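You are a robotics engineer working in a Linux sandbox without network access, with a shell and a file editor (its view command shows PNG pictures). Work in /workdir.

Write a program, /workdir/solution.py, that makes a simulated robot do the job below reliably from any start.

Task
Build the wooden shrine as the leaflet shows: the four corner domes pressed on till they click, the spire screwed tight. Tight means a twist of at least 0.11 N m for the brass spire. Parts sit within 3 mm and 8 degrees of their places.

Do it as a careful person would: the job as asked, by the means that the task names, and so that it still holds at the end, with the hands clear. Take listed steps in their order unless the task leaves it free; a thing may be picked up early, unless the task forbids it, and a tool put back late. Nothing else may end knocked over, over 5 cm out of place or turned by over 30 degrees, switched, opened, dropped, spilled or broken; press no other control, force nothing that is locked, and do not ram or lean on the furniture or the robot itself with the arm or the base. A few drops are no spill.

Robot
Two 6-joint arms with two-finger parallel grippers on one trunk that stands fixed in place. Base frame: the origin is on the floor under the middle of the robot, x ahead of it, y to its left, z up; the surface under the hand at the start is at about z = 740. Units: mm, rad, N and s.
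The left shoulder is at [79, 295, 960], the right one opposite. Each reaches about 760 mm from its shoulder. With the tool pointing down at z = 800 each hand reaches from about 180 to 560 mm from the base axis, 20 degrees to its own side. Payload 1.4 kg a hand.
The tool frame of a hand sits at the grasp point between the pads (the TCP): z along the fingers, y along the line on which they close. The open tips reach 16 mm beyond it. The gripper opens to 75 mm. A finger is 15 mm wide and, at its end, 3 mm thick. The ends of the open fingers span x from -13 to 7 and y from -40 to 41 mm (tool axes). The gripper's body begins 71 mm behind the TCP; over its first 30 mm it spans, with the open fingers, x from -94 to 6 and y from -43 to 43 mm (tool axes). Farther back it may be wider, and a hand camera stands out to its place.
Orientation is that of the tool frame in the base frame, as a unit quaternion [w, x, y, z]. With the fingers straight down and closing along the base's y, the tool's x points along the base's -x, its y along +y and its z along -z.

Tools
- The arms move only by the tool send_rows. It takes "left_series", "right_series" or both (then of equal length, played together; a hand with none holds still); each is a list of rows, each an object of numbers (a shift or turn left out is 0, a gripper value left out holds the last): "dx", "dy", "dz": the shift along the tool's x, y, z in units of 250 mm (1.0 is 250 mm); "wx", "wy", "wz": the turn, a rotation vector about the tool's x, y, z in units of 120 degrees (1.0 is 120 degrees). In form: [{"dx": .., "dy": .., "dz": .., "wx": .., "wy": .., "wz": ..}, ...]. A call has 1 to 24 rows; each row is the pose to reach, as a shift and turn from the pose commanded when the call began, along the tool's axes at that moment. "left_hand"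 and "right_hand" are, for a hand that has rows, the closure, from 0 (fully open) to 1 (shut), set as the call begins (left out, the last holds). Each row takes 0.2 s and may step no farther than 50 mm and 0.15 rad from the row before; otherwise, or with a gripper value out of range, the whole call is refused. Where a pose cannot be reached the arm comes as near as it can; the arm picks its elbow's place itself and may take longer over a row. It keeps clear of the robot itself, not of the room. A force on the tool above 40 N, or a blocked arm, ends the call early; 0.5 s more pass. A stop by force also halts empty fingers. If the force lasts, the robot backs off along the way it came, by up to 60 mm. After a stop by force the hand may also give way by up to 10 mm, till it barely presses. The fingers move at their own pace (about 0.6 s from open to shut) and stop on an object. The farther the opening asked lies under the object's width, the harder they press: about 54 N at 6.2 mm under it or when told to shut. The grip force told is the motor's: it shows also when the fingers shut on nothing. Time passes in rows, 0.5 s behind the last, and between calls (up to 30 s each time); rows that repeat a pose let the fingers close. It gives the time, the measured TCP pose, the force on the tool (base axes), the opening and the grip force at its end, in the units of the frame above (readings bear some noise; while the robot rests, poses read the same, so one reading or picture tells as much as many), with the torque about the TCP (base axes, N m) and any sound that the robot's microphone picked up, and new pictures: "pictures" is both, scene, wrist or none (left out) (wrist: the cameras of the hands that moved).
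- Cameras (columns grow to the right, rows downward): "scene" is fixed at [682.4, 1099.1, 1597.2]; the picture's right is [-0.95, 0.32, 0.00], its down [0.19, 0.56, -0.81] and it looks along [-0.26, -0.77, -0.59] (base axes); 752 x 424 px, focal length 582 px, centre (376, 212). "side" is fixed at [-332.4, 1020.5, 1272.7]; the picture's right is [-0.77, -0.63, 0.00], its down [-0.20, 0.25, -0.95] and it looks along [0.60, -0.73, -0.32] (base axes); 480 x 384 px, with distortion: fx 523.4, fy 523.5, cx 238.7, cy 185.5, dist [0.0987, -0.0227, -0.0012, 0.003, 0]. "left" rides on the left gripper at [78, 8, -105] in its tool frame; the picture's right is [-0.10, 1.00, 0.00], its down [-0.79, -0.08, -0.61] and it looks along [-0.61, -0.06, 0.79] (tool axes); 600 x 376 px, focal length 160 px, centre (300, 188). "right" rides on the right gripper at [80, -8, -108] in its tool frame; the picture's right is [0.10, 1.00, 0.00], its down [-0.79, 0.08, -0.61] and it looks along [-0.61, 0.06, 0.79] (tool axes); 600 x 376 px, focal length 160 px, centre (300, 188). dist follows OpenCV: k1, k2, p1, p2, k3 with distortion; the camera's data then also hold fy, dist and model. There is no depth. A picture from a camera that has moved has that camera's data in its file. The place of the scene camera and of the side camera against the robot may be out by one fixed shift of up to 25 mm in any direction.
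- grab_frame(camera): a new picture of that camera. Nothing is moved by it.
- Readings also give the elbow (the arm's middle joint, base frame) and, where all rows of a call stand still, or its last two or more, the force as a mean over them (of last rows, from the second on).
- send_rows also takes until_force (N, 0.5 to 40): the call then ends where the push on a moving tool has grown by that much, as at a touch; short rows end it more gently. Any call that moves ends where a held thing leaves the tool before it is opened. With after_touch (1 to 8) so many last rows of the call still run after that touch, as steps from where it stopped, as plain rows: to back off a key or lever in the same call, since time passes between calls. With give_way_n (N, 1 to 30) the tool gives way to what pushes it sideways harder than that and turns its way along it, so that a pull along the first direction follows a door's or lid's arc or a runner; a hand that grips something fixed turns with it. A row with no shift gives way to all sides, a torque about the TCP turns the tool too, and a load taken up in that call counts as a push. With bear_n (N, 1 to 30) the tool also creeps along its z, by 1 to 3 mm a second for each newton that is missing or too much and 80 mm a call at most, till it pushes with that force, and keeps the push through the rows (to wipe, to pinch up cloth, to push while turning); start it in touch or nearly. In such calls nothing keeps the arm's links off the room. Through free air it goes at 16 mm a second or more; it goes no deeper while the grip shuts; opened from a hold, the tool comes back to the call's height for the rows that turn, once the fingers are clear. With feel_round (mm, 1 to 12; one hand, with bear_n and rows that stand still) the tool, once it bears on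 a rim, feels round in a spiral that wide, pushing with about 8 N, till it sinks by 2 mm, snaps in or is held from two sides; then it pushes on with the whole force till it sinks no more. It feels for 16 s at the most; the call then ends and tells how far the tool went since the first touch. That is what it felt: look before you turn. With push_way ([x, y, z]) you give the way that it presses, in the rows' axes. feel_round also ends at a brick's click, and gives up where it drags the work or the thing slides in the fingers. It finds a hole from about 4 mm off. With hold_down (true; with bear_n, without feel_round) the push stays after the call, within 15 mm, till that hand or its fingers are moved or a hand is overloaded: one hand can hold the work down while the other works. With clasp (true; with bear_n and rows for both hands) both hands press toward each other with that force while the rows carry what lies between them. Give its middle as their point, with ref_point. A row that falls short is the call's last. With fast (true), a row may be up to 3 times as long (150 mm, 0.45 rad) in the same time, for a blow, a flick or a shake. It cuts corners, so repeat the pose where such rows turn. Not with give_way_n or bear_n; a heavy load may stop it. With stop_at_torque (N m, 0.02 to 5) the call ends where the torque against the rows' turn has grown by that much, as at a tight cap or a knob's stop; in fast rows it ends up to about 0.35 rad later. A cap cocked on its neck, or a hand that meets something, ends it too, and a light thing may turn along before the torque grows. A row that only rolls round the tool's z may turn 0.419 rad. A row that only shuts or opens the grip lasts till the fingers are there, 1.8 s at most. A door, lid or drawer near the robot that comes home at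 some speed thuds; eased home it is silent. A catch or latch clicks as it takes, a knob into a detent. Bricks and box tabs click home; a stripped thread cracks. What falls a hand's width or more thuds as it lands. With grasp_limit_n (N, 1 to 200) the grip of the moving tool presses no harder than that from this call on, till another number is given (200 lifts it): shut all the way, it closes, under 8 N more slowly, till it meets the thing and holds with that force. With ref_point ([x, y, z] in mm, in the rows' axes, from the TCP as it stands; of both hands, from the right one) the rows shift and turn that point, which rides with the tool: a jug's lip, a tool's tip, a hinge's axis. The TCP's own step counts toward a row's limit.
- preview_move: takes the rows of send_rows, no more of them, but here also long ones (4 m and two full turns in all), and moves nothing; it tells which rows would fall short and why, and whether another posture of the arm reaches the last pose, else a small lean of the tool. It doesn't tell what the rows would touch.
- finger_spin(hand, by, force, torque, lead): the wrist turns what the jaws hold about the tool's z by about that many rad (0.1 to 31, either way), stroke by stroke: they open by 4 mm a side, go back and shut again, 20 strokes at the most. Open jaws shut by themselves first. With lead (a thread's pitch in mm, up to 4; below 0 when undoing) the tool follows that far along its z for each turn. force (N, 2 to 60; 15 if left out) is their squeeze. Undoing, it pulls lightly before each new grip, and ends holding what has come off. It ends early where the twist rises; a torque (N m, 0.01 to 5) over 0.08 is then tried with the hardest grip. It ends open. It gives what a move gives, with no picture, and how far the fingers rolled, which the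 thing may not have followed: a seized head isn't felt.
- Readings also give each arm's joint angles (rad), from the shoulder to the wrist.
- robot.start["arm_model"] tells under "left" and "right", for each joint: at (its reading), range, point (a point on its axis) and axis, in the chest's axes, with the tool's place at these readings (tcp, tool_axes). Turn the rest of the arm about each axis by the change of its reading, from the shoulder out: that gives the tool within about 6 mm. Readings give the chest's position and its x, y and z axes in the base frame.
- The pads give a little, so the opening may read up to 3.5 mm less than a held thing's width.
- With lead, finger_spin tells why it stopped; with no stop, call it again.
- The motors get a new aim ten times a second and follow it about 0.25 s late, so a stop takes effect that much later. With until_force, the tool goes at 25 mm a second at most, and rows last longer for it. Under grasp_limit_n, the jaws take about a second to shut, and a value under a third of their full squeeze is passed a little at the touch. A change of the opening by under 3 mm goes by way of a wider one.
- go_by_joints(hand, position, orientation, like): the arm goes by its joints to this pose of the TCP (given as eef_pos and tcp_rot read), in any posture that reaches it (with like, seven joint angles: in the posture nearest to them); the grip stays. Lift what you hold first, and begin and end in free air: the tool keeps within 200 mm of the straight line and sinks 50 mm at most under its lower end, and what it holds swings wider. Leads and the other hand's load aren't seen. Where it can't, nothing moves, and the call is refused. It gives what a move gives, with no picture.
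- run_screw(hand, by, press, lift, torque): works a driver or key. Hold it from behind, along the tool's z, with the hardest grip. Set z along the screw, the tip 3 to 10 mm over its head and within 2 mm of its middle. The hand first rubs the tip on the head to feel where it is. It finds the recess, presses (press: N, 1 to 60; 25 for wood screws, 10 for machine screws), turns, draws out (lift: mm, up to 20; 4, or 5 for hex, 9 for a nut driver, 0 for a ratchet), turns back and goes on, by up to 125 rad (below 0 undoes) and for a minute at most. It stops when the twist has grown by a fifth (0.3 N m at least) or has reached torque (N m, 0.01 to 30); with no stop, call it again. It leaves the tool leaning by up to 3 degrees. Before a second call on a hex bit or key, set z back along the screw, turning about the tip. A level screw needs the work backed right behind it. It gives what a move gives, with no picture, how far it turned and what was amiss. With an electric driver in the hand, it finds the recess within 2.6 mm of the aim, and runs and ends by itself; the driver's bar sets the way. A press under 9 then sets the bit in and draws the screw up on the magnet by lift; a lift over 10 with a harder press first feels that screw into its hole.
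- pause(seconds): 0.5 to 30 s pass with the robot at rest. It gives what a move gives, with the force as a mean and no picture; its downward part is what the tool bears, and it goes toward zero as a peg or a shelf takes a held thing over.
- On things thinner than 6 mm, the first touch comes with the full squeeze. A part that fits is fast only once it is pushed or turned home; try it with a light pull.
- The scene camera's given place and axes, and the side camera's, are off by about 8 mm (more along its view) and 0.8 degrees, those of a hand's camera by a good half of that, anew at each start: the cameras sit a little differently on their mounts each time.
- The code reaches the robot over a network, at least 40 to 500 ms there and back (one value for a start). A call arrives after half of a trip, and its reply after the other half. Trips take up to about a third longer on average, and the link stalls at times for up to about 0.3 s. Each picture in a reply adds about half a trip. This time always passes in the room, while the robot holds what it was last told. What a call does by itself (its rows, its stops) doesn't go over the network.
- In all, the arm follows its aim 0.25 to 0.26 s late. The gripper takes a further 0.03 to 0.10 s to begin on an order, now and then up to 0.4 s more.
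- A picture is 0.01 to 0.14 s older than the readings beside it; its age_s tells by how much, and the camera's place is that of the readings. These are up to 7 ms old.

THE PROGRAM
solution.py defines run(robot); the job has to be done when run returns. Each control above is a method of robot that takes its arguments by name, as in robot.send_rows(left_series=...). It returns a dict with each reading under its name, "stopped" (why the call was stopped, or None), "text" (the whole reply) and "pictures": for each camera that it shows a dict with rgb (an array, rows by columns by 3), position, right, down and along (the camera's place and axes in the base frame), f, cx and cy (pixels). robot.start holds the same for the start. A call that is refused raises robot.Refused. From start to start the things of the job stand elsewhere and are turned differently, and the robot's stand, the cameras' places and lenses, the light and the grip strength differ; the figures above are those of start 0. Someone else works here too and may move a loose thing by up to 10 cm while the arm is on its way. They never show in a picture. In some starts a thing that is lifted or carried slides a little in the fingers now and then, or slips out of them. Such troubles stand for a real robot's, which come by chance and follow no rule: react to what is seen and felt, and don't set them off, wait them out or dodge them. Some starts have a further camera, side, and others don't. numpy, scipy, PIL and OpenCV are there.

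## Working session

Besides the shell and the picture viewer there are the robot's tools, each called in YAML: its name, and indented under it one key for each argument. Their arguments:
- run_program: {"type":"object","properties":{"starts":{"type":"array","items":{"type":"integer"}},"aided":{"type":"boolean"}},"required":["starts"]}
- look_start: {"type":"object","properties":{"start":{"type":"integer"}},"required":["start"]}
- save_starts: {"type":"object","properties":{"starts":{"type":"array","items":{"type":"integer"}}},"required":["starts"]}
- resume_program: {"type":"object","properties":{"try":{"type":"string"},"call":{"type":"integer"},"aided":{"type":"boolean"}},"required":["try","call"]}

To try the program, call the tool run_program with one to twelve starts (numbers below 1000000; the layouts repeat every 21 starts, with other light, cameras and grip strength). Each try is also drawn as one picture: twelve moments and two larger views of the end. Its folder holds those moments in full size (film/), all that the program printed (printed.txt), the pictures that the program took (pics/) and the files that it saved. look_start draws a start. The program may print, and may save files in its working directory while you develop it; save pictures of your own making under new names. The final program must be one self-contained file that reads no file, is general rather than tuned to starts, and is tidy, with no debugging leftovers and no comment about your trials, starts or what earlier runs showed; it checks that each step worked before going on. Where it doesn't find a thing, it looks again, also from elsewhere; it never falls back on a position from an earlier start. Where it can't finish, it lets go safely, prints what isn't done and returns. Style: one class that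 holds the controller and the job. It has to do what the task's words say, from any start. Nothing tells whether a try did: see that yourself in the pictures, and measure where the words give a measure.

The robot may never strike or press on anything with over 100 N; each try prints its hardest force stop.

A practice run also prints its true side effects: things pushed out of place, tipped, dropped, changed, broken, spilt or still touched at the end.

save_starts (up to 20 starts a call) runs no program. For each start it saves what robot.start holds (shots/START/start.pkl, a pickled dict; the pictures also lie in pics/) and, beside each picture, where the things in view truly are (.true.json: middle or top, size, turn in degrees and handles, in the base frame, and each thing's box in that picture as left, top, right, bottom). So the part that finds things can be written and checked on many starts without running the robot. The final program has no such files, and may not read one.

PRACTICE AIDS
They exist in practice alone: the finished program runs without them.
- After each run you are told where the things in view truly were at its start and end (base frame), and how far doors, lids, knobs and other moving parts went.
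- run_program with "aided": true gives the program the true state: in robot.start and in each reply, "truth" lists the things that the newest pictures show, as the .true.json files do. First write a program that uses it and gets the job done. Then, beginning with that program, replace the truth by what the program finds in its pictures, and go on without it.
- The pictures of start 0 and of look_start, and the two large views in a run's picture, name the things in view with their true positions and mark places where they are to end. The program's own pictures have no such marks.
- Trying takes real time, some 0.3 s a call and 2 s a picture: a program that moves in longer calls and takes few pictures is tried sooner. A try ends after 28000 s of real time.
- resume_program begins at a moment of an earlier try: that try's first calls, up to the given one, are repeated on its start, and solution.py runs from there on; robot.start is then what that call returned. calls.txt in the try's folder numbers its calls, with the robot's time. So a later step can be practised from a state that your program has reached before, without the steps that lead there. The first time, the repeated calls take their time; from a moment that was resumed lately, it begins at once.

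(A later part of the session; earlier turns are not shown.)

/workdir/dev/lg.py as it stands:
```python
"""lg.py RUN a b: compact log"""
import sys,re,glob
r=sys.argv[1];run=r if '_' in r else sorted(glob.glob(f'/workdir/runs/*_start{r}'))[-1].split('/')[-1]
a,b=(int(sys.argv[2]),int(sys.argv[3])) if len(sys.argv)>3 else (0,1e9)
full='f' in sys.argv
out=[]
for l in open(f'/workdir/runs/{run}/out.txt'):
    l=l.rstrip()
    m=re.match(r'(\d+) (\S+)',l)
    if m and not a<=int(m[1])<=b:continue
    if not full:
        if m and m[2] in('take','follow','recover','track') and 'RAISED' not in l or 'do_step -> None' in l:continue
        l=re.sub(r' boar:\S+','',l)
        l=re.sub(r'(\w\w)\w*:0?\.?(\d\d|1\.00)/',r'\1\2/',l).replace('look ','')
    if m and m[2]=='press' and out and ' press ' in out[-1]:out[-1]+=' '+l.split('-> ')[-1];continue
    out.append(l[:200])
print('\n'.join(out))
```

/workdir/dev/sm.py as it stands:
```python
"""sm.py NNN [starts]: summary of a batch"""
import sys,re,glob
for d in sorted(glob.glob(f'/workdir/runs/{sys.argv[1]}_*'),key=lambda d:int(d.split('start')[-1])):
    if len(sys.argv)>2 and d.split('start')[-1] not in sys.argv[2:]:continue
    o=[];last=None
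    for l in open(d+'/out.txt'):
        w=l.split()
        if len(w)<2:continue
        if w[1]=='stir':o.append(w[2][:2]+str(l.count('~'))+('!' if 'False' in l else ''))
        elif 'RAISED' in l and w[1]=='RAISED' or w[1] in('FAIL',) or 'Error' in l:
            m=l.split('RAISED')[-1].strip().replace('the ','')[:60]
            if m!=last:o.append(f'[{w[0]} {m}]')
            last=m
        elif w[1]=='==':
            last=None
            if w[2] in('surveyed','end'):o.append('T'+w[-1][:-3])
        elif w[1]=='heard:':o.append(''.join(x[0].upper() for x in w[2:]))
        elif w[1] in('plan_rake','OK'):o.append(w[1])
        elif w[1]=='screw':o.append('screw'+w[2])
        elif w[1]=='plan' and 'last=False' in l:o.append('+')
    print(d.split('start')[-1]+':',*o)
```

run_program:
  starts: [84,88,91,93,95,97,98,100,101,99,94,104]
  aided: true

```text
start 84: the program ran to its end; ended at 1479 s after 910 calls; force stops 0; side effects: none; picture: runs/032_start84/film.png
truly, at the start (base frame, mm): shrine plinth middle [479.0, 40.0, 766.0], turned -90.0 degrees; red shrine seat middle [318.0, 36.0, 762.0], turned -103.0 degrees; fretted back screen middle [495.0, -260.0, 808.0], turned -90.0 degrees; side railing middle [420.0, -151.0, 776.0], turned -90.0 degrees; small shrine lamp middle [597.0, -429.0, 758.0], turned -32.0 degrees; side railing middle [420.0, -259.0, 776.0], turned -90.0 degrees; small shrine lamp middle [326.0, -333.0, 767.0], turned 8.0 degrees; shrine pillar middle [575.0, -177.0, 827.0], turned -90.0 degrees; shrine pillar middle [575.0, -229.0, 827.0], turned -90.0 degrees; shrine pillar middle [575.0, -281.0, 827.0], turned -90.0 degrees; shrine pillar middle [575.0, -333.0, 827.0], turned -90.0 degrees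; shrine roof middle [520.0, 245.0, 791.0], turned -90.0 degrees; large tower tier middle [374.0, 415.0, 759.0], turned -98.0 degrees; middle tower tier middle [533.0, 448.0, 757.0], turned 25.0 degrees; small tower tier middle [443.0, 432.0, 759.0], turned 99.0 degrees; brass arch crest middle [495.0, -135.0, 772.0], turned -90.0 degrees
truly, at the end (base frame, mm): shrine plinth middle [479.0, 40.0, 766.0], turned -90.0 degrees; red shrine seat middle [497.0, 40.0, 790.0], turned -90.0 degrees; fretted back screen middle [542.0, 40.0, 829.0], turned -90.0 degrees; side railing middle [495.0, 98.0, 797.0], turned 0.0 degrees; small shrine lamp middle [413.0, -18.0, 794.0], turned 34.0 degrees; side railing middle [495.0, -18.0, 797.0], turned 180.0 degrees; small shrine lamp middle [413.0, 99.0, 794.0], turned 134.0 degrees; shrine pillar middle [542.0, 98.0, 844.0], turned -90.0 degrees; shrine pillar middle [542.0, -18.0, 844.0], turned -90.0 degrees; shrine pillar middle [448.0, 98.0, 844.0], turned 0.0 degrees; shrine pillar middle [448.0, -18.0, 844.0], turned -90.0 degrees; shrine roof middle [494.0, 40.0, 940.0], turned -91.0 degrees; large tower tier middle [495.0, 40.0, 920.0], turned 89.0 degrees; middle tower tier middle [495.0, 40.0, 940.0], turned -90.0 degrees; small tower tier middle [494.0, 40.0, 960.0], turned 93.0 degrees; brass arch crest middle [440.0, 41.0, 920.0], turned -91.0 degrees
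20 4 151

start 88: the program ran to its end; ended at 1415 s after 1028 calls; force stops 0; side effects: none; picture: runs/032_start88/film.png
truly, at the start (base frame, mm): shrine plinth middle [486.0, -35.0, 766.0], turned -103.0 degrees; red shrine seat middle [266.0, -9.0, 757.0], turned -76.0 degrees; fretted back screen middle [495.0, -310.0, 808.0], turned -90.0 degrees; side railing middle [420.0, -201.0, 776.0], turned -90.0 degrees; small shrine lamp middle [457.0, -393.0, 767.0], turned 66.0 degrees; side railing middle [420.0, -309.0, 776.0], turned -90.0 degrees; small shrine lamp middle [622.0, -278.0, 758.0], turned 105.0 degrees; shrine pillar middle [575.0, -227.0, 827.0], turned -90.0 degrees; shrine pillar middle [575.0, -279.0, 827.0], turned -90.0 degrees; shrine pillar middle [575.0, -331.0, 827.0], turned -90.0 degrees; shrine pillar middle [575.0, -383.0, 827.0], turned -90.0 degrees; shrine roof middle [520.0, 195.0, 791.0], turned -90.0 degrees; large tower tier middle [594.0, 429.0, 755.0], turned 31.0 degrees; middle tower tier middle [391.0, 400.0, 757.0], turned 164.0 degrees; small tower tier middle [270.0, 194.0, 755.0], turned -135.0 degrees; brass arch crest middle [495.0, -185.0, 772.0], turned -90.0 degrees
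truly, at the end (base frame, mm): shrine plinth middle [487.0, -35.0, 766.0], turned -104.0 degrees; red shrine seat middle [504.0, -40.0, 790.0], turned -103.0 degrees; fretted back screen middle [548.0, -50.0, 829.0], turned 76.0 degrees; side railing middle [516.0, 17.0, 797.0], turned 166.0 degrees; small shrine lamp middle [409.0, -76.0, 794.0], turned 111.0 degrees; side railing middle [489.0, -95.0, 797.0], turned -14.0 degrees; small shrine lamp middle [436.0, 37.0, 794.0], turned -152.0 degrees; shrine pillar middle [562.0, 7.0, 844.0], turned -14.0 degrees; shrine pillar middle [534.0, -106.0, 844.0], turned -14.0 degrees; shrine pillar middle [471.0, 29.0, 844.0], turned -14.0 degrees; shrine pillar middle [443.0, -84.0, 844.0], turned -103.0 degrees; shrine roof middle [503.0, -39.0, 940.0], turned -104.0 degrees; large tower tier middle [503.0, -38.0, 920.0], turned 76.0 degrees; middle tower tier middle [503.0, -38.0, 940.0], turned 76.0 degrees; small tower tier middle [503.0, -38.0, 960.0], turned 75.0 degrees; brass arch crest middle [451.0, -25.0, 920.0], turned -104.0 degrees
20 4 183

start 91: the program ran to its end; ended at 1368 s after 724 calls; force stops 0; side effects: none; picture: runs/032_start91/film.png
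truly, at the start (base frame, mm): shrine plinth middle [429.0, -10.0, 766.0], turned -90.0 degrees; red shrine seat middle [318.0, -334.0, 762.0], turned 42.0 degrees; fretted back screen middle [445.0, -310.0, 808.0], turned -90.0 degrees; side railing middle [370.0, -201.0, 776.0], turned -90.0 degrees; small shrine lamp middle [210.0, -81.0, 758.0], turned -20.0 degrees; side railing middle [370.0, -309.0, 776.0], turned -90.0 degrees; small shrine lamp middle [287.0, 17.0, 767.0], turned 42.0 degrees; shrine pillar middle [525.0, -227.0, 827.0], turned -90.0 degrees; shrine pillar middle [525.0, -279.0, 827.0], turned -90.0 degrees; shrine pillar middle [525.0, -331.0, 827.0], turned -90.0 degrees; shrine pillar middle [525.0, -383.0, 827.0], turned -90.0 degrees; shrine roof middle [457.0, 236.0, 791.0], turned 83.0 degrees; large tower tier middle [450.0, 409.0, 756.0], turned -58.0 degrees; middle tower tier middle [622.0, 282.0, 750.0], turned 78.0 degrees; small tower tier middle [307.0, 338.0, 759.0], turned 20.0 degrees; brass arch crest middle [445.0, -185.0, 772.0], turned -90.0 degrees
truly, at the end (base frame, mm): shrine plinth middle [429.0, -10.0, 766.0], turned -90.0 degrees; red shrine seat middle [447.0, -10.0, 790.0], turned 90.0 degrees; fretted back screen middle [492.0, -10.0, 829.0], turned -90.0 degrees; side railing middle [445.0, 48.0, 797.0], turned 0.0 degrees; small shrine lamp middle [362.0, -68.0, 794.0], turned -122.0 degrees; side railing middle [445.0, -68.0, 797.0], turned 180.0 degrees; small shrine lamp middle [363.0, 48.0, 794.0], turned 87.0 degrees; shrine pillar middle [492.0, 48.0, 844.0], turned 1.0 degrees; shrine pillar middle [492.0, -68.0, 844.0], turned -1.0 degrees; shrine pillar middle [398.0, 48.0, 844.0], turned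 0.0 degrees; shrine pillar middle [398.0, -68.0, 844.0], turned -90.0 degrees; shrine roof middle [457.0, 236.0, 791.0], turned 83.0 degrees; large tower tier middle [450.0, 410.0, 756.0], turned -58.0 degrees; middle tower tier middle [622.0, 282.0, 750.0], turned 78.0 degrees; small tower tier middle [307.0, 338.0, 759.0], turned 20.0 degrees; brass arch crest middle [445.0, -185.0, 772.0], turned -90.0 degrees
8 0 203

start 93: the program ran to its end; ended at 1277 s after 959 calls; force stops 0; side effects: none; picture: runs/032_start93/film.png
truly, at the start (base frame, mm): shrine plinth middle [368.0, -61.0, 766.0], turned 97.0 degrees; red shrine seat middle [280.0, -369.0, 760.0], turned 46.0 degrees; fretted back screen middle [495.0, -360.0, 808.0], turned -90.0 degrees; side railing middle [420.0, -251.0, 776.0], turned -90.0 degrees; small shrine lamp middle [427.0, -535.0, 758.0], turned 70.0 degrees; side railing middle [420.0, -359.0, 776.0], turned -90.0 degrees; small shrine lamp middle [390.0, -420.0, 767.0], turned -22.0 degrees; shrine pillar middle [575.0, -277.0, 827.0], turned -90.0 degrees; shrine pillar middle [575.0, -329.0, 827.0], turned -90.0 degrees; shrine pillar middle [575.0, -381.0, 827.0], turned -90.0 degrees; shrine pillar middle [575.0, -433.0, 827.0], turned -90.0 degrees; shrine roof middle [520.0, 145.0, 791.0], turned -90.0 degrees; large tower tier middle [551.0, 335.0, 759.0], turned -111.0 degrees; middle tower tier middle [291.0, 99.0, 759.0], turned -162.0 degrees; small tower tier middle [570.0, -74.0, 759.0], turned 38.0 degrees; brass arch crest middle [495.0, -235.0, 772.0], turned -90.0 degrees
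truly, at the end (base frame, mm): shrine plinth middle [368.0, -61.0, 766.0], turned 97.0 degrees; red shrine seat middle [350.0, -63.0, 790.0], turned 97.0 degrees; fretted back screen middle [305.0, -69.0, 829.0], turned 97.0 degrees; side railing middle [359.0, -121.0, 797.0], turned -173.0 degrees; small shrine lamp middle [426.0, 5.0, 794.0], turned 169.0 degrees; side railing middle [345.0, -6.0, 797.0], turned 7.0 degrees; small shrine lamp middle [440.0, -111.0, 794.0], turned -21.0 degrees; shrine pillar middle [312.0, -127.0, 844.0], turned 7.0 degrees; shrine pillar middle [299.0, -11.0, 844.0], turned 6.0 degrees; shrine pillar middle [406.0, -115.0, 844.0], turned -83.0 degrees; shrine pillar middle [392.0, 0.0, 844.0], turned -83.0 degrees; shrine roof middle [352.0, -63.0, 940.0], turned 97.0 degrees; large tower tier middle [352.0, -63.0, 920.0], turned 96.0 degrees; middle tower tier middle [352.0, -63.0, 940.0], turned -84.0 degrees; small tower tier middle [352.0, -64.0, 960.0], turned 97.0 degrees; brass arch crest middle [406.0, -57.0, 920.0], turned 96.0 degrees
20 4 168

start 95: the program ran to its end; ended at 1384 s after 972 calls; force stops 0; side effects: none; picture: runs/032_start95/film.png
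truly, at the start (base frame, mm): shrine plinth middle [500.0, -93.0, 766.0], turned -179.0 degrees; red shrine seat middle [364.0, -40.0, 762.0], turned 6.0 degrees; fretted back screen middle [495.0, -360.0, 808.0], turned -90.0 degrees; side railing middle [420.0, -251.0, 776.0], turned -90.0 degrees; small shrine lamp middle [327.0, -414.0, 767.0], turned -56.0 degrees; side railing middle [420.0, -359.0, 776.0], turned -90.0 degrees; small shrine lamp middle [364.0, -144.0, 767.0], turned -10.0 degrees; shrine pillar middle [575.0, -277.0, 827.0], turned -90.0 degrees; shrine pillar middle [575.0, -329.0, 827.0], turned -90.0 degrees; shrine pillar middle [575.0, -381.0, 827.0], turned -90.0 degrees; shrine pillar middle [575.0, -433.0, 827.0], turned -90.0 degrees; shrine roof middle [520.0, 145.0, 791.0], turned -90.0 degrees; large tower tier middle [631.0, 337.0, 755.0], turned 90.0 degrees; middle tower tier middle [451.0, 308.0, 759.0], turned -127.0 degrees; small tower tier middle [356.0, 261.0, 759.0], turned -145.0 degrees; brass arch crest middle [495.0, -235.0, 772.0], turned -90.0 degrees
truly, at the end (base frame, mm): shrine plinth middle [500.0, -91.0, 766.0], turned 171.0 degrees; red shrine seat middle [497.0, -109.0, 790.0], turned -9.0 degrees; fretted back screen middle [489.0, -153.0, 829.0], turned -9.0 degrees; side railing middle [555.0, -116.0, 797.0], turned -99.0 degrees; small shrine lamp middle [452.0, -16.0, 794.0], turned 67.0 degrees; side railing middle [440.0, -97.0, 797.0], turned 81.0 degrees; small shrine lamp middle [567.0, -36.0, 794.0], turned 17.0 degrees; shrine pillar middle [547.0, -163.0, 844.0], turned -99.0 degrees; shrine pillar middle [432.0, -144.0, 844.0], turned -99.0 degrees; shrine pillar middle [562.0,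 -69.0, 844.0], turned -99.0 degrees; shrine pillar middle [448.0, -51.0, 844.0], turned -99.0 degrees; shrine roof middle [498.0, -106.0, 940.0], turned 170.0 degrees; large tower tier middle [498.0, -106.0, 920.0], turned 170.0 degrees; middle tower tier middle [498.0, -107.0, 940.0], turned 171.0 degrees; small tower tier middle [498.0, -107.0, 960.0], turned 170.0 degrees; brass arch crest middle [507.0, -53.0, 920.0], turned 170.0 degrees
20 4 196

start 97: the program ran to its end; ended at 1447 s after 993 calls; force stops 0; side effects: none; picture: runs/032_start97/film.png
truly, at the start (base frame, mm): shrine plinth middle [479.0, -110.0, 766.0], turned -90.0 degrees; red shrine seat middle [344.0, -226.0, 762.0], turned 85.0 degrees; fretted back screen middle [495.0, -410.0, 808.0], turned -90.0 degrees; side railing middle [420.0, -301.0, 776.0], turned -90.0 degrees; small shrine lamp middle [516.0, -495.0, 767.0], turned -31.0 degrees; side railing middle [420.0, -409.0, 776.0], turned -90.0 degrees; small shrine lamp middle [460.0, -224.0, 767.0], turned -62.0 degrees; shrine pillar middle [575.0, -327.0, 827.0], turned -90.0 degrees; shrine pillar middle [575.0, -379.0, 827.0], turned -90.0 degrees; shrine pillar middle [575.0, -431.0, 827.0], turned -90.0 degrees; shrine pillar middle [575.0, -483.0, 827.0], turned -90.0 degrees; shrine roof middle [520.0, 95.0, 791.0], turned -90.0 degrees; large tower tier middle [664.0, 192.0, 750.0], turned -56.0 degrees; middle tower tier middle [421.0, 247.0, 759.0], turned -30.0 degrees; small tower tier middle [405.0, 116.0, 759.0], turned 56.0 degrees; brass arch crest middle [495.0, -285.0, 772.0], turned -90.0 degrees
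truly, at the end (base frame, mm): shrine plinth middle [479.0, -110.0, 766.0], turned -90.0 degrees; red shrine seat middle [497.0, -110.0, 790.0], turned 90.0 degrees; fretted back screen middle [542.0, -110.0, 829.0], turned 90.0 degrees; side railing middle [495.0, -52.0, 797.0], turned 0.0 degrees; small shrine lamp middle [414.0, -168.0, 794.0], turned 43.0 degrees; side railing middle [495.0, -168.0, 797.0], turned 0.0 degrees; small shrine lamp middle [413.0, -52.0, 794.0], turned -91.0 degrees; shrine pillar middle [542.0, -52.0, 844.0], turned 0.0 degrees; shrine pillar middle [542.0, -168.0, 844.0], turned 0.0 degrees; shrine pillar middle [448.0, -52.0, 844.0], turned -90.0 degrees; shrine pillar middle [448.0, -168.0, 844.0], turned -90.0 degrees; shrine roof middle [495.0, -110.0, 940.0], turned -90.0 degrees; large tower tier middle [495.0, -111.0, 920.0], turned -90.0 degrees; middle tower tier middle [496.0, -110.0, 940.0], turned -91.0 degrees; small tower tier middle [495.0, -110.0, 960.0], turned 93.0 degrees; brass arch crest middle [441.0, -110.0, 920.0], turned -90.0 degrees
20 4 170

start 98: the program ran to its end; ended at 1598 s after 1195 calls; force stops 0; side effects: none; picture: runs/032_start98/film.png
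truly, at the start (base frame, mm): shrine plinth middle [529.0, -103.0, 766.0], turned -90.0 degrees; red shrine seat middle [667.0, -556.0, 753.0], turned 173.0 degrees; fretted back screen middle [543.0, -404.0, 808.0], turned -90.0 degrees; side railing middle [469.0, -294.0, 776.0], turned -90.0 degrees; small shrine lamp middle [414.0, -136.0, 767.0], turned 31.0 degrees; side railing middle [468.0, -402.0, 776.0], turned -90.0 degrees; small shrine lamp middle [394.0, -536.0, 750.0], turned -18.0 degrees; shrine pillar middle [624.0, -321.0, 827.0], turned -90.0 degrees; shrine pillar middle [623.0, -373.0, 827.0], turned -90.0 degrees; shrine pillar middle [623.0, -425.0, 827.0], turned -90.0 degrees; shrine pillar middle [623.0, -477.0, 827.0], turned -90.0 degrees; shrine roof middle [571.0, 101.0, 791.0], turned -90.0 degrees; large tower tier middle [512.0, 278.0, 759.0], turned 79.0 degrees; middle tower tier middle [323.0, 196.0, 756.0], turned 60.0 degrees; small tower tier middle [394.0, 55.0, 759.0], turned -85.0 degrees; brass arch crest middle [544.0, -279.0, 772.0], turned -90.0 degrees
truly, at the end (base frame, mm): shrine plinth middle [506.0, -78.0, 766.0], turned -92.0 degrees; red shrine seat middle [524.0, -79.0, 790.0], turned -91.0 degrees; fretted back screen middle [569.0, -79.0, 829.0], turned 88.0 degrees; side railing middle [524.0, -20.0, 797.0], turned 178.0 degrees; small shrine lamp middle [441.0, -18.0, 794.0], turned 56.0 degrees; side railing middle [520.0, -136.0, 797.0], turned -2.0 degrees; small shrine lamp middle [439.0, -134.0, 794.0], turned 13.0 degrees; shrine pillar middle [571.0, -22.0, 844.0], turned -92.0 degrees; shrine pillar middle [567.0, -138.0, 844.0], turned -92.0 degrees; shrine pillar middle [477.0, -19.0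, 844.0], turned -91.0 degrees; shrine pillar middle [473.0, -135.0, 844.0], turned -91.0 degrees; shrine roof middle [522.0, -79.0, 940.0], turned -92.0 degrees; large tower tier middle [523.0, -78.0, 920.0], turned 87.0 degrees; middle tower tier middle [523.0, -78.0, 940.0], turned 88.0 degrees; small tower tier middle [522.0, -79.0, 960.0], turned -89.0 degrees; brass arch crest middle [468.0, -76.0, 920.0], turned -92.0 degrees
20 4 213

start 100: the program ran to its end; ended at 1376 s after 1026 calls; force stops 0; side effects: none; picture: runs/032_start100/film.png
truly, at the start (base frame, mm): shrine plinth middle [479.0, -10.0, 766.0], turned -90.0 degrees; red shrine seat middle [478.0, -472.0, 753.0], turned 170.0 degrees; fretted back screen middle [495.0, -310.0, 808.0], turned -90.0 degrees; side railing middle [420.0, -201.0, 776.0], turned -90.0 degrees; small shrine lamp middle [336.0, -325.0, 767.0], turned -17.0 degrees; side railing middle [420.0, -309.0, 776.0], turned -90.0 degrees; small shrine lamp middle [388.0, -211.0, 767.0], turned 72.0 degrees; shrine pillar middle [575.0, -227.0, 827.0], turned -90.0 degrees; shrine pillar middle [575.0, -279.0, 827.0], turned -90.0 degrees; shrine pillar middle [575.0, -331.0, 827.0], turned -90.0 degrees; shrine pillar middle [575.0, -383.0, 827.0], turned -90.0 degrees; shrine roof middle [338.0, 326.0, 791.0], turned -24.0 degrees; large tower tier middle [562.0, 372.0, 759.0], turned 77.0 degrees; middle tower tier middle [600.0, 265.0, 759.0], turned 8.0 degrees; small tower tier middle [297.0, 50.0, 759.0], turned -96.0 degrees; brass arch crest middle [495.0, -185.0, 772.0], turned -90.0 degrees
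truly, at the end (base frame, mm): shrine plinth middle [479.0, -9.0, 766.0], turned -90.0 degrees; red shrine seat middle [497.0, -9.0, 790.0], turned -90.0 degrees; fretted back screen middle [543.0, -9.0, 829.0], turned 90.0 degrees; side railing middle [495.0, 49.0, 797.0], turned 180.0 degrees; small shrine lamp middle [413.0, -67.0, 794.0], turned 87.0 degrees; side railing middle [495.0, -67.0, 797.0], turned 0.0 degrees; small shrine lamp middle [413.0, 48.0, 794.0], turned 169.0 degrees; shrine pillar middle [543.0, 49.0, 844.0], turned -90.0 degrees; shrine pillar middle [542.0, -68.0, 844.0], turned -90.0 degrees; shrine pillar middle [449.0, 49.0, 844.0], turned -90.0 degrees; shrine pillar middle [448.0, -67.0, 844.0], turned -90.0 degrees; shrine roof middle [495.0, -9.0, 940.0], turned -91.0 degrees; large tower tier middle [495.0, -9.0, 920.0], turned -91.0 degrees; middle tower tier middle [495.0, -9.0, 940.0], turned -91.0 degrees; small tower tier middle [495.0, -9.0, 960.0], turned -87.0 degrees; brass arch crest middle [441.0, -9.0, 920.0], turned -91.0 degrees
20 4 154

start 101: the program ran to its end; ended at 881 s after 409 calls; force stops 0; side effects: none; picture: runs/032_start101/film.png
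truly, at the start (base frame, mm): shrine plinth middle [479.0, -110.0, 766.0], turned -90.0 degrees; red shrine seat middle [420.0, -532.0, 758.0], turned 158.0 degrees; fretted back screen middle [495.0, -410.0, 808.0], turned -90.0 degrees; side railing middle [420.0, -301.0, 776.0], turned -90.0 degrees; small shrine lamp middle [529.0, -335.0, 767.0], turned -169.0 degrees; side railing middle [420.0, -409.0, 776.0], turned -90.0 degrees; small shrine lamp middle [507.0, -497.0, 767.0], turned -45.0 degrees; shrine pillar middle [575.0, -327.0, 827.0], turned -90.0 degrees; shrine pillar middle [575.0, -379.0, 827.0], turned -90.0 degrees; shrine pillar middle [575.0, -431.0, 827.0], turned -90.0 degrees; shrine pillar middle [575.0, -483.0, 827.0], turned -90.0 degrees; shrine roof middle [520.0, 95.0, 791.0], turned -90.0 degrees; large tower tier middle [579.0, 261.0, 759.0], turned 83.0 degrees; middle tower tier middle [397.0, 117.0, 759.0], turned -107.0 degrees; small tower tier middle [329.0, 176.0, 759.0], turned 1.0 degrees; brass arch crest middle [495.0, -285.0, 772.0], turned -90.0 degrees
truly, at the end (base frame, mm): shrine plinth middle [479.0, -110.0, 766.0], turned -90.0 degrees; red shrine seat middle [497.0, -110.0, 790.0], turned -90.0 degrees; fretted back screen middle [542.0, -110.0, 829.0], turned 90.0 degrees; side railing middle [495.0, -52.0, 797.0], turned -180.0 degrees; small shrine lamp middle [413.0, -52.0, 794.0], turned -172.0 degrees; side railing middle [495.0, -168.0, 797.0], turned 0.0 degrees; small shrine lamp middle [413.0, -168.0, 794.0], turned 28.0 degrees; shrine pillar middle [606.0, -91.0, 759.0], turned 154.0 degrees; shrine pillar middle [575.0, -379.0, 827.0], turned -90.0 degrees; shrine pillar middle [575.0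, -431.0, 827.0], turned -90.0 degrees; shrine pillar middle [575.0, -483.0, 827.0], turned -90.0 degrees; shrine roof middle [520.0, 95.0, 791.0], turned -90.0 degrees; large tower tier middle [579.0, 261.0, 759.0], turned 83.0 degrees; middle tower tier middle [397.0, 117.0, 759.0], turned -107.0 degrees; small tower tier middle [329.0, 176.0, 759.0], turned 1.0 degrees; brass arch crest middle [495.0, -285.0, 772.0], turned -90.0 degrees
out of time
6 0 150

start 99: the program ran to its end; ended at 1225 s after 780 calls; force stops 0; side effects: none; picture: runs/032_start99/film.png
truly, at the start (base frame, mm): shrine plinth middle [529.0, -10.0, 766.0], turned -90.0 degrees; red shrine seat middle [385.0, -60.0, 762.0], turned -4.0 degrees; fretted back screen middle [545.0, -310.0, 808.0], turned -90.0 degrees; side railing middle [470.0, -201.0, 776.0], turned -90.0 degrees; small shrine lamp middle [511.0, -442.0, 758.0], turned 180.0 degrees; side railing middle [470.0, -309.0, 776.0], turned -90.0 degrees; small shrine lamp middle [307.0, -164.0, 750.0], turned -88.0 degrees; shrine pillar middle [625.0, -227.0, 827.0], turned -90.0 degrees; shrine pillar middle [625.0, -279.0, 827.0], turned -90.0 degrees; shrine pillar middle [625.0, -331.0, 827.0], turned -90.0 degrees; shrine pillar middle [625.0, -383.0, 827.0], turned -90.0 degrees; shrine roof middle [570.0, 195.0, 791.0], turned -90.0 degrees; large tower tier middle [774.0, 290.0, 750.0], turned 97.0 degrees; middle tower tier middle [359.0, 309.0, 759.0], turned -22.0 degrees; small tower tier middle [389.0, 20.0, 759.0], turned -152.0 degrees; brass arch crest middle [545.0, -185.0, 772.0], turned -90.0 degrees
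truly, at the end (base frame, mm): shrine plinth middle [492.0, -14.0, 766.0], turned -115.0 degrees; red shrine seat middle [509.0, -21.0, 790.0], turned -115.0 degrees; fretted back screen middle [549.0, -41.0, 829.0], turned 65.0 degrees; side railing middle [531.0, 32.0, 797.0], turned 155.0 degrees; small shrine lamp middle [408.0, -39.0, 794.0], turned -120.0 degrees; side railing middle [482.0, -73.0, 797.0], turned -25.0 degrees; small shrine lamp middle [458.0, 67.0, 794.0], turned 127.0 degrees; shrine pillar middle [574.0, 12.0, 844.0], turned -25.0 degrees; shrine pillar middle [525.0, -93.0, 844.0], turned -25.0 degrees; shrine pillar middle [489.0, 52.0, 844.0], turned -25.0 degrees; shrine pillar middle [440.0, -53.0, 844.0], turned -25.0 degrees; shrine roof middle [507.0, -21.0, 940.0], turned -115.0 degrees; large tower tier middle [708.0, 274.0, 750.0], turned 133.0 degrees; middle tower tier middle [359.0, 309.0, 759.0], turned -22.0 degrees; small tower tier middle [407.0, 463.0, 750.0], turned -94.0 degrees; brass arch crest middle [545.0, -185.0, 772.0], turned -90.0 degrees
out of time
15 4 242

start 94: the program ran to its end; ended at 1541 s after 1124 calls; force stops 0; side effects: none; picture: runs/032_start94/film.png
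truly, at the start (base frame, mm): shrine plinth middle [429.0, 40.0, 766.0], turned -90.0 degrees; red shrine seat middle [294.0, -51.0, 762.0], turned 79.0 degrees; fretted back screen middle [445.0, -260.0, 808.0], turned -90.0 degrees; side railing middle [370.0, -151.0, 776.0], turned -90.0 degrees; small shrine lamp middle [587.0, -321.0, 750.0], turned 91.0 degrees; side railing middle [370.0, -259.0, 776.0], turned -90.0 degrees; small shrine lamp middle [208.0, -12.0, 758.0], turned -116.0 degrees; shrine pillar middle [525.0, -177.0, 827.0], turned -90.0 degrees; shrine pillar middle [525.0, -229.0, 827.0], turned -90.0 degrees; shrine pillar middle [525.0, -281.0, 827.0], turned -90.0 degrees; shrine pillar middle [525.0, -333.0, 827.0], turned -90.0 degrees; shrine roof middle [467.0, 220.0, 791.0], turned -8.0 degrees; large tower tier middle [670.0, 288.0, 750.0], turned -8.0 degrees; middle tower tier middle [387.0, 419.0, 759.0], turned 166.0 degrees; small tower tier middle [278.0, 377.0, 759.0], turned 52.0 degrees; brass arch crest middle [445.0, -135.0, 772.0], turned -90.0 degrees
truly, at the end (base frame, mm): shrine plinth middle [429.0, 40.0, 766.0], turned -90.0 degrees; red shrine seat middle [447.0, 40.0, 790.0], turned 90.0 degrees; fretted back screen middle [492.0, 40.0, 829.0], turned -90.0 degrees; side railing middle [445.0, 98.0, 797.0], turned 0.0 degrees; small shrine lamp middle [363.0, -18.0, 794.0], turned 110.0 degrees; side railing middle [444.0, -18.0, 797.0], turned -180.0 degrees; small shrine lamp middle [363.0, 98.0, 794.0], turned -71.0 degrees; shrine pillar middle [492.0, 97.0, 844.0], turned -90.0 degrees; shrine pillar middle [492.0, -19.0, 844.0], turned 0.0 degrees; shrine pillar middle [398.0, -18.0, 844.0], turned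 -90.0 degrees; shrine pillar middle [398.0, 98.0, 844.0], turned 0.0 degrees; shrine roof middle [445.0, 39.0, 940.0], turned -91.0 degrees; large tower tier middle [445.0, 39.0, 920.0], turned -90.0 degrees; middle tower tier middle [445.0, 39.0, 940.0], turned 89.0 degrees; small tower tier middle [445.0, 39.0, 960.0], turned 89.0 degrees; brass arch crest middle [391.0, 40.0, 920.0], turned -90.0 degrees
20 4 202

start 104: the program ran to its end; ended at 1433 s after 1063 calls; force stops 0; side effects: none; picture: runs/032_start104/film.png
truly, at the start (base frame, mm): shrine plinth middle [479.0, -10.0, 766.0], turned -90.0 degrees; red shrine seat middle [266.0, 150.0, 758.0], turned -30.0 degrees; fretted back screen middle [495.0, -310.0, 808.0], turned -90.0 degrees; side railing middle [420.0, -201.0, 776.0], turned -90.0 degrees; small shrine lamp middle [559.0, -175.0, 767.0], turned 106.0 degrees; side railing middle [420.0, -309.0, 776.0], turned -90.0 degrees; small shrine lamp middle [410.0, -428.0, 758.0], turned 44.0 degrees; shrine pillar middle [575.0, -227.0, 827.0], turned -90.0 degrees; shrine pillar middle [575.0, -279.0, 827.0], turned -90.0 degrees; shrine pillar middle [575.0, -331.0, 827.0], turned -90.0 degrees; shrine pillar middle [575.0, -383.0, 827.0], turned -90.0 degrees; shrine roof middle [520.0, 195.0, 791.0], turned -90.0 degrees; large tower tier middle [715.0, 269.0, 750.0], turned -84.0 degrees; middle tower tier middle [360.0, 316.0, 759.0], turned -2.0 degrees; small tower tier middle [344.0, -29.0, 759.0], turned 152.0 degrees; brass arch crest middle [495.0, -185.0, 772.0], turned -90.0 degrees
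truly, at the end (base frame, mm): shrine plinth middle [479.0, -10.0, 766.0], turned -90.0 degrees; red shrine seat middle [497.0, -10.0, 790.0], turned -90.0 degrees; fretted back screen middle [542.0, -10.0, 829.0], turned -90.0 degrees; side railing middle [495.0, 48.0, 797.0], turned -180.0 degrees; small shrine lamp middle [412.0, 48.0, 794.0], turned -11.0 degrees; side railing middle [495.0, -68.0, 797.0], turned 0.0 degrees; small shrine lamp middle [413.0, -68.0, 794.0], turned 121.0 degrees; shrine pillar middle [542.0, 48.0, 844.0], turned -90.0 degrees; shrine pillar middle [542.0, -68.0, 844.0], turned -90.0 degrees; shrine pillar middle [448.0, 48.0, 844.0], turned -91.0 degrees; shrine pillar middle [448.0, -68.0, 844.0], turned -90.0 degrees; shrine roof middle [495.0, -10.0, 940.0], turned -91.0 degrees; large tower tier middle [495.0, -10.0, 920.0], turned 89.0 degrees; middle tower tier middle [495.0, -10.0, 940.0], turned -91.0 degrees; small tower tier middle [495.0, -10.0, 960.0], turned 89.0 degrees; brass arch crest middle [441.0, -9.0, 920.0], turned -91.0 degrees
20 4 208
```

```bash
cd /workdir/dev; python3 sm.py 032 | cut -c1-700
```

```text
84: T258 T258 se0 ba1 ra0 ra0 la0 la0 pi1 pi1 pi0 pi3 ro0 S do0 S do0 S do0 S do0 la0 mi0 sm2 sp0 screw19.28 cr0 OK T1478
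88: T308 T308 se1 ba0 ra0 ra1 plan_rake + + la0 la0 pi0 [376 stopped in row 7 (right hand): held thing left tool; command] [377 pillar is not in fingers.] pi0 pi0 pi1 ro0 S do0 S do0 S do0 do0 S + la1 mi0 sm0 sp1 screw19.15 cr0 OK T1414
91: T400 T400 se0 ba2 ra0 ra1 la0 [304 lamp is not where it was.] la1 pi2 pi4 pi3 pi0 [604 railing is out of reach.] [669 railing is out of reach.] [724 724 FAIL Not done: seat is not fitted; railing is not fitted] T1368
93: T252 T252 se0 ba0 ra1 ra0 la0 la4 pi0 pi0 pi0 pi3 + ro0 S do0 S do0 S do0 + S do0 la0 mi0 sm0 + sp0 screw19.33 cr0 OK T1277
94: T318 T318 se1 ba1 ra0 ra3 [291 lamp cannot be lined up.] la1 + + la5 [419 pillar cannot be lined up.] pi0 pi0 pi0 pi3 ro0 S do0 S do0 S do0 S do0 plan_rake la0 mi0 [819 arm falls short.] + [822 a move was refused: it found no way there; nothing moved.] sm0 sp1 screw19.36 cr0 OK T1540
95: T247 T271 se2 ba1 ra0 ra0 la1 la1 pi1 pi0 pi0 pi0 + ro0 + do0 S S do0 do0 S do0 S plan_rake la0 mi0 sm0 + [691 arm falls short.] + sp0 screw19.26 cr0 OK T1384
97: T242 T242 se0 ba0 ra0 ra1 la2 la5! la0 pi2 pi2 pi4 pi2 ro0 S do0 S do0 S do0 + S do0 + la0 P mi1 sm0 sp0 screw19.31 S cr0 OK T1446
98: T285 + T342 se1 ba0 ra1 ra0 la0 + la5! [388 lamp cannot be lined up.] la0 pi3 pi0 pi1 pi0 ro0 S do0 S do0 do0 S S do0 + la1 mi0 sm1 sp0 P P PP screw19.38 S S S S cr0 OK T1598
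99: T243 + + + T352 se1 ba0 ra1 ra1 + la0 la0 pi0 pi0 pi0 pi0 ro0 S do0 S do0 S do0 S do0 plan_rake plan_rake plan_rake plan_rake plan_rake plan_rake plan_rake [730 large tier does not sit right.] plan_rake plan_rake plan_rake plan_rake [780 780 FAIL out of time] T1224
100: T227 T227 se1 ba0 ra1 ra0 la0 la1 pi0 pi0 pi2 pi3 ro1 S do1 S do1 S do1 do0 S la0 [616 middle tier cannot be lined up.] mi0 sm5! sm5! sm5 sp0 P P screw19.31 S S cr0 OK T1375
101: T288 T288 se0 ba0 ra1 ra0 la0 la4 T [291 stopped in row 10 (right hand): held thing left tool; comman] [292 pillar is not in fingers.] plan_rake [386 pillar is out of reach.] plan_rake [409 409 FAIL out of time] T879
104: T285 T285 se0 ba0 ra1 ra0 la0 la0 pi0 pi1 pi1 pi0 ro0 S do1 S do0 S do0 S do1 plan_rake plan_rake plan_rake plan_rake plan_rake plan_rake + [693 large tier does not sit right.] la1 mi0 sm2 sp0 screw19.21 cr0 OK T1433
```

```bash
cd /workdir/dev; python3 lg.py 91 470 724 | grep -v "^[0-9]* [lr] pl../[^ ]*\( ro../[^ ]*\)\?$\|above.*True\|^[0-9]* [lr]\( ro../[^ ]*\)\?$" | cut -c1-200 | head -32;  python3 lg.py 91 0 170 | grep -c identify; python3 lg.py 91 0 170 | grep "register\|RAISED" | cut -c1-70
```

```text
471 l pl64/0.3/0.0 ro76/0.1/0.1 pi65/0.5/0.2
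472 r pl81/0.4/0.2 ro53/0.6/0.1 pi60/0.3/0.3
476 l pl66/0.2/0.1 ro75/0.1/0.0 pi58/0.8/0.2
477 r pl81/0.8/0.2 ro53/0.6/0.1 pi56/0.1/0.0
481 stir pillar True -1.5,1.0,19.7 -0.2,-1.0,11.6 ~-1.0,-0.6,11.8 ~-0.2,1.3,4.7 0.0,2.2,-0.8
482 l pl65/0.2/0.1 ro75/0.1/0.0 pi70/1.6/0.3
483 r pl83/0.7/0.1 ro38/0.0/0.0 pi37/0.0/0.0
487 l pl66/0.2/0.1 ro75/0.2/0.0 pi69/0.8/0.6
488 r pl79/1.7/0.1 ro44/0.6/0.0 pi32/0.0/0.0
488 == step 7 pillar cpu 157 clock 932.90
488 plan pillar7 -> <right w22 c6.2 last=True [ 63. -58.  22.] y90 t0.0 lean30>
491 r pl67/1.2/0.1 pi71/0.4/0.1
493 r pl63/0.6/0.0 pi71/0.2/0.1
497 r pl63/0.3/0.0 pi75/1.1/0.6
500 l pl62/0.8/0.1 ro72/0.2/0.1 pi65/1.1/0.1
501 r pl73/0.5/0.1 ro30/0.0/0.0 pi61/0.3/0.2
505 l pl63/0.3/0.1 ro71/0.1/0.0 pi66/1.4/0.2
506 r pl70/0.5/0.1 ro21/0.0/0.0 pi58/0.6/0.1
508 l pl62/0.3/0.0 ro72/0.1/0.0 pi64/0.2/0.1
509 r pl71/0.8/0.1 ro20/0.0/0.0 pi51/0.6/0.2
515 stir pillar True -1.4,1.5,16.8 -2.0,-0.3,11.3 ~-1.6,-1.6,10.7 ~-2.0,1.2,11.8 ~-0.2,-1.6,11.0 ~0.8,1.1,4.5 1.1,-0.5,-1.6
516 l pl60/0.2/0.1 ro72/0.0/0.0 pi61/0.6/0.2
517 r pl70/0.9/0.0 ro27/0.0/0.0 pi55/0.2/0.1
521 l pl60/0.2/0.1 ro71/0.1/0.0 pi64/0.7/1.6
522 r pl70/1.7/0.1 ro32/0.0/0.0 pi50/1.1/0.6
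522 == step 8 pillar cpu 161 clock 978.60
522 plan pillar8 -> <right w22 c6.0 last=True [-31.  58.  22.] y90 t0.0 lean30>
525 r pl76/0.7/0.1 pi72/0.4/0.2
527 r pl72/0.2/0.0 pi70/0.2/0.3
531 r pl73/0.6/0.1 pi72/0.7/0.1
534 l pl69/1.4/0.1 ro66/0.4/0.1 pi52/0.5/0.6
535 r pl58/0.5/0.0 ro61/0.1/0.0 pi74/0.3/0.3
49
32 register board-2 [398.9 -13.6 740. ] y-0 t0.0 -> None
32 register plinth-3 [428.6 -11.7 746.7] y-0 t0.2 -> None
53 register roof10 [457.  233.7 749.3] y172 t0.2 -> None
57 register middle tier16 [623.  280.8 739.5] y-11 t1.2 -> None
61 register large tier15 [450.6 406.4 746.8] y31 t8.1 -> None
66 register seat0 [ 316.4 -335.5  750.8] y132 t1.4 -> None
71 register small tier17 [307.9 336.7 749.8] y110 t0.3 -> None
76 register dome14 [ 359.4 -126.2  748.6] y-6 t0.6 -> None
80 register dome13 [ 250.  -188.9  749.2] y-1 t0.6 -> None
97 register lamp5 [286.5  16.1 750.2] y-1 t0.5 -> None
116 register dome12 [468.1 120.1 748.5] y3 t0.3 -> None
116 register dome11 [198.9 242.7 740.6] y-2 t0.8 -> None
116 register spire18 [213.9  56.8 760. ] y-4 t117.6 -> None
156 register lamp4 [209.3 -80.8 740.3] y-4 t0.1 -> None
```

```bash
cd /workdir/dev; python3 lg.py 91 575 672 | grep  "se../\|ra../\|==\|regis\|plan\|RAISED\|False" | cut -c1-230 | head -22; python3 - <<'E'
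import re
for l in open('/workdir/runs/032_start91/out.txt'):
    if ' review' in l:print(l.split()[0],end=' ')
E
python3 sv.py 91 581-590 s=1.2 c=0,0,600,300 raw
```

```text
587 == review cpu 169 clock 1061.70
590 l pl60/0.5/0.2 ro63/0.5/0.1 se90/1.2/0.5 ba78/4.4/4.5 ra65/0.3/0.6 ra61/0.9/0.1 la98/0.3/0.2 la64/0.9/0.3 pi69/0.4/0.2 pi66/0.3/0.2 pi55/0.9/0.6 pi70/0.3/0.2
593 r pl70/0.9/0.1 ro54/0.2/0.0 se83/0.7/0.3 ba78/0.9/0.7 ra57/3.5/1.1 ra71/0.4/0.2 la71/1.1/0.5 la89/0.1/0.1 pi68/0.3/0.1 pi67/0.1/0.1 pi58/0.1/0.3 pi50/0.5/0.2
593 above -0.6 False
593 above -3.2 False
593 == step 1 back screen cpu 171 clock 1075.80
593 above -0.6 False
593 plan back screen1 -> <right w6 c6.9 last=True [63. -0. 24.] y-0 t0.0 lean30>
604 == step 2 railing cpu 172 clock 1089.90
604 above -3.2 False
604 plan railing2 -> None
604 RAISED the railing is out of reach.
610 plan railing2 -> None
610 RAISED the railing is out of reach.
616 plan railing2 -> None
616 RAISED the railing is out of reach.
622 plan railing2 -> None
622 RAISED the railing is out of reach.
628 plan railing2 -> None
628 RAISED the railing is out of reach.
634 plan railing2 -> None
634 RAISED the railing is out of reach.
587 646 711 
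```

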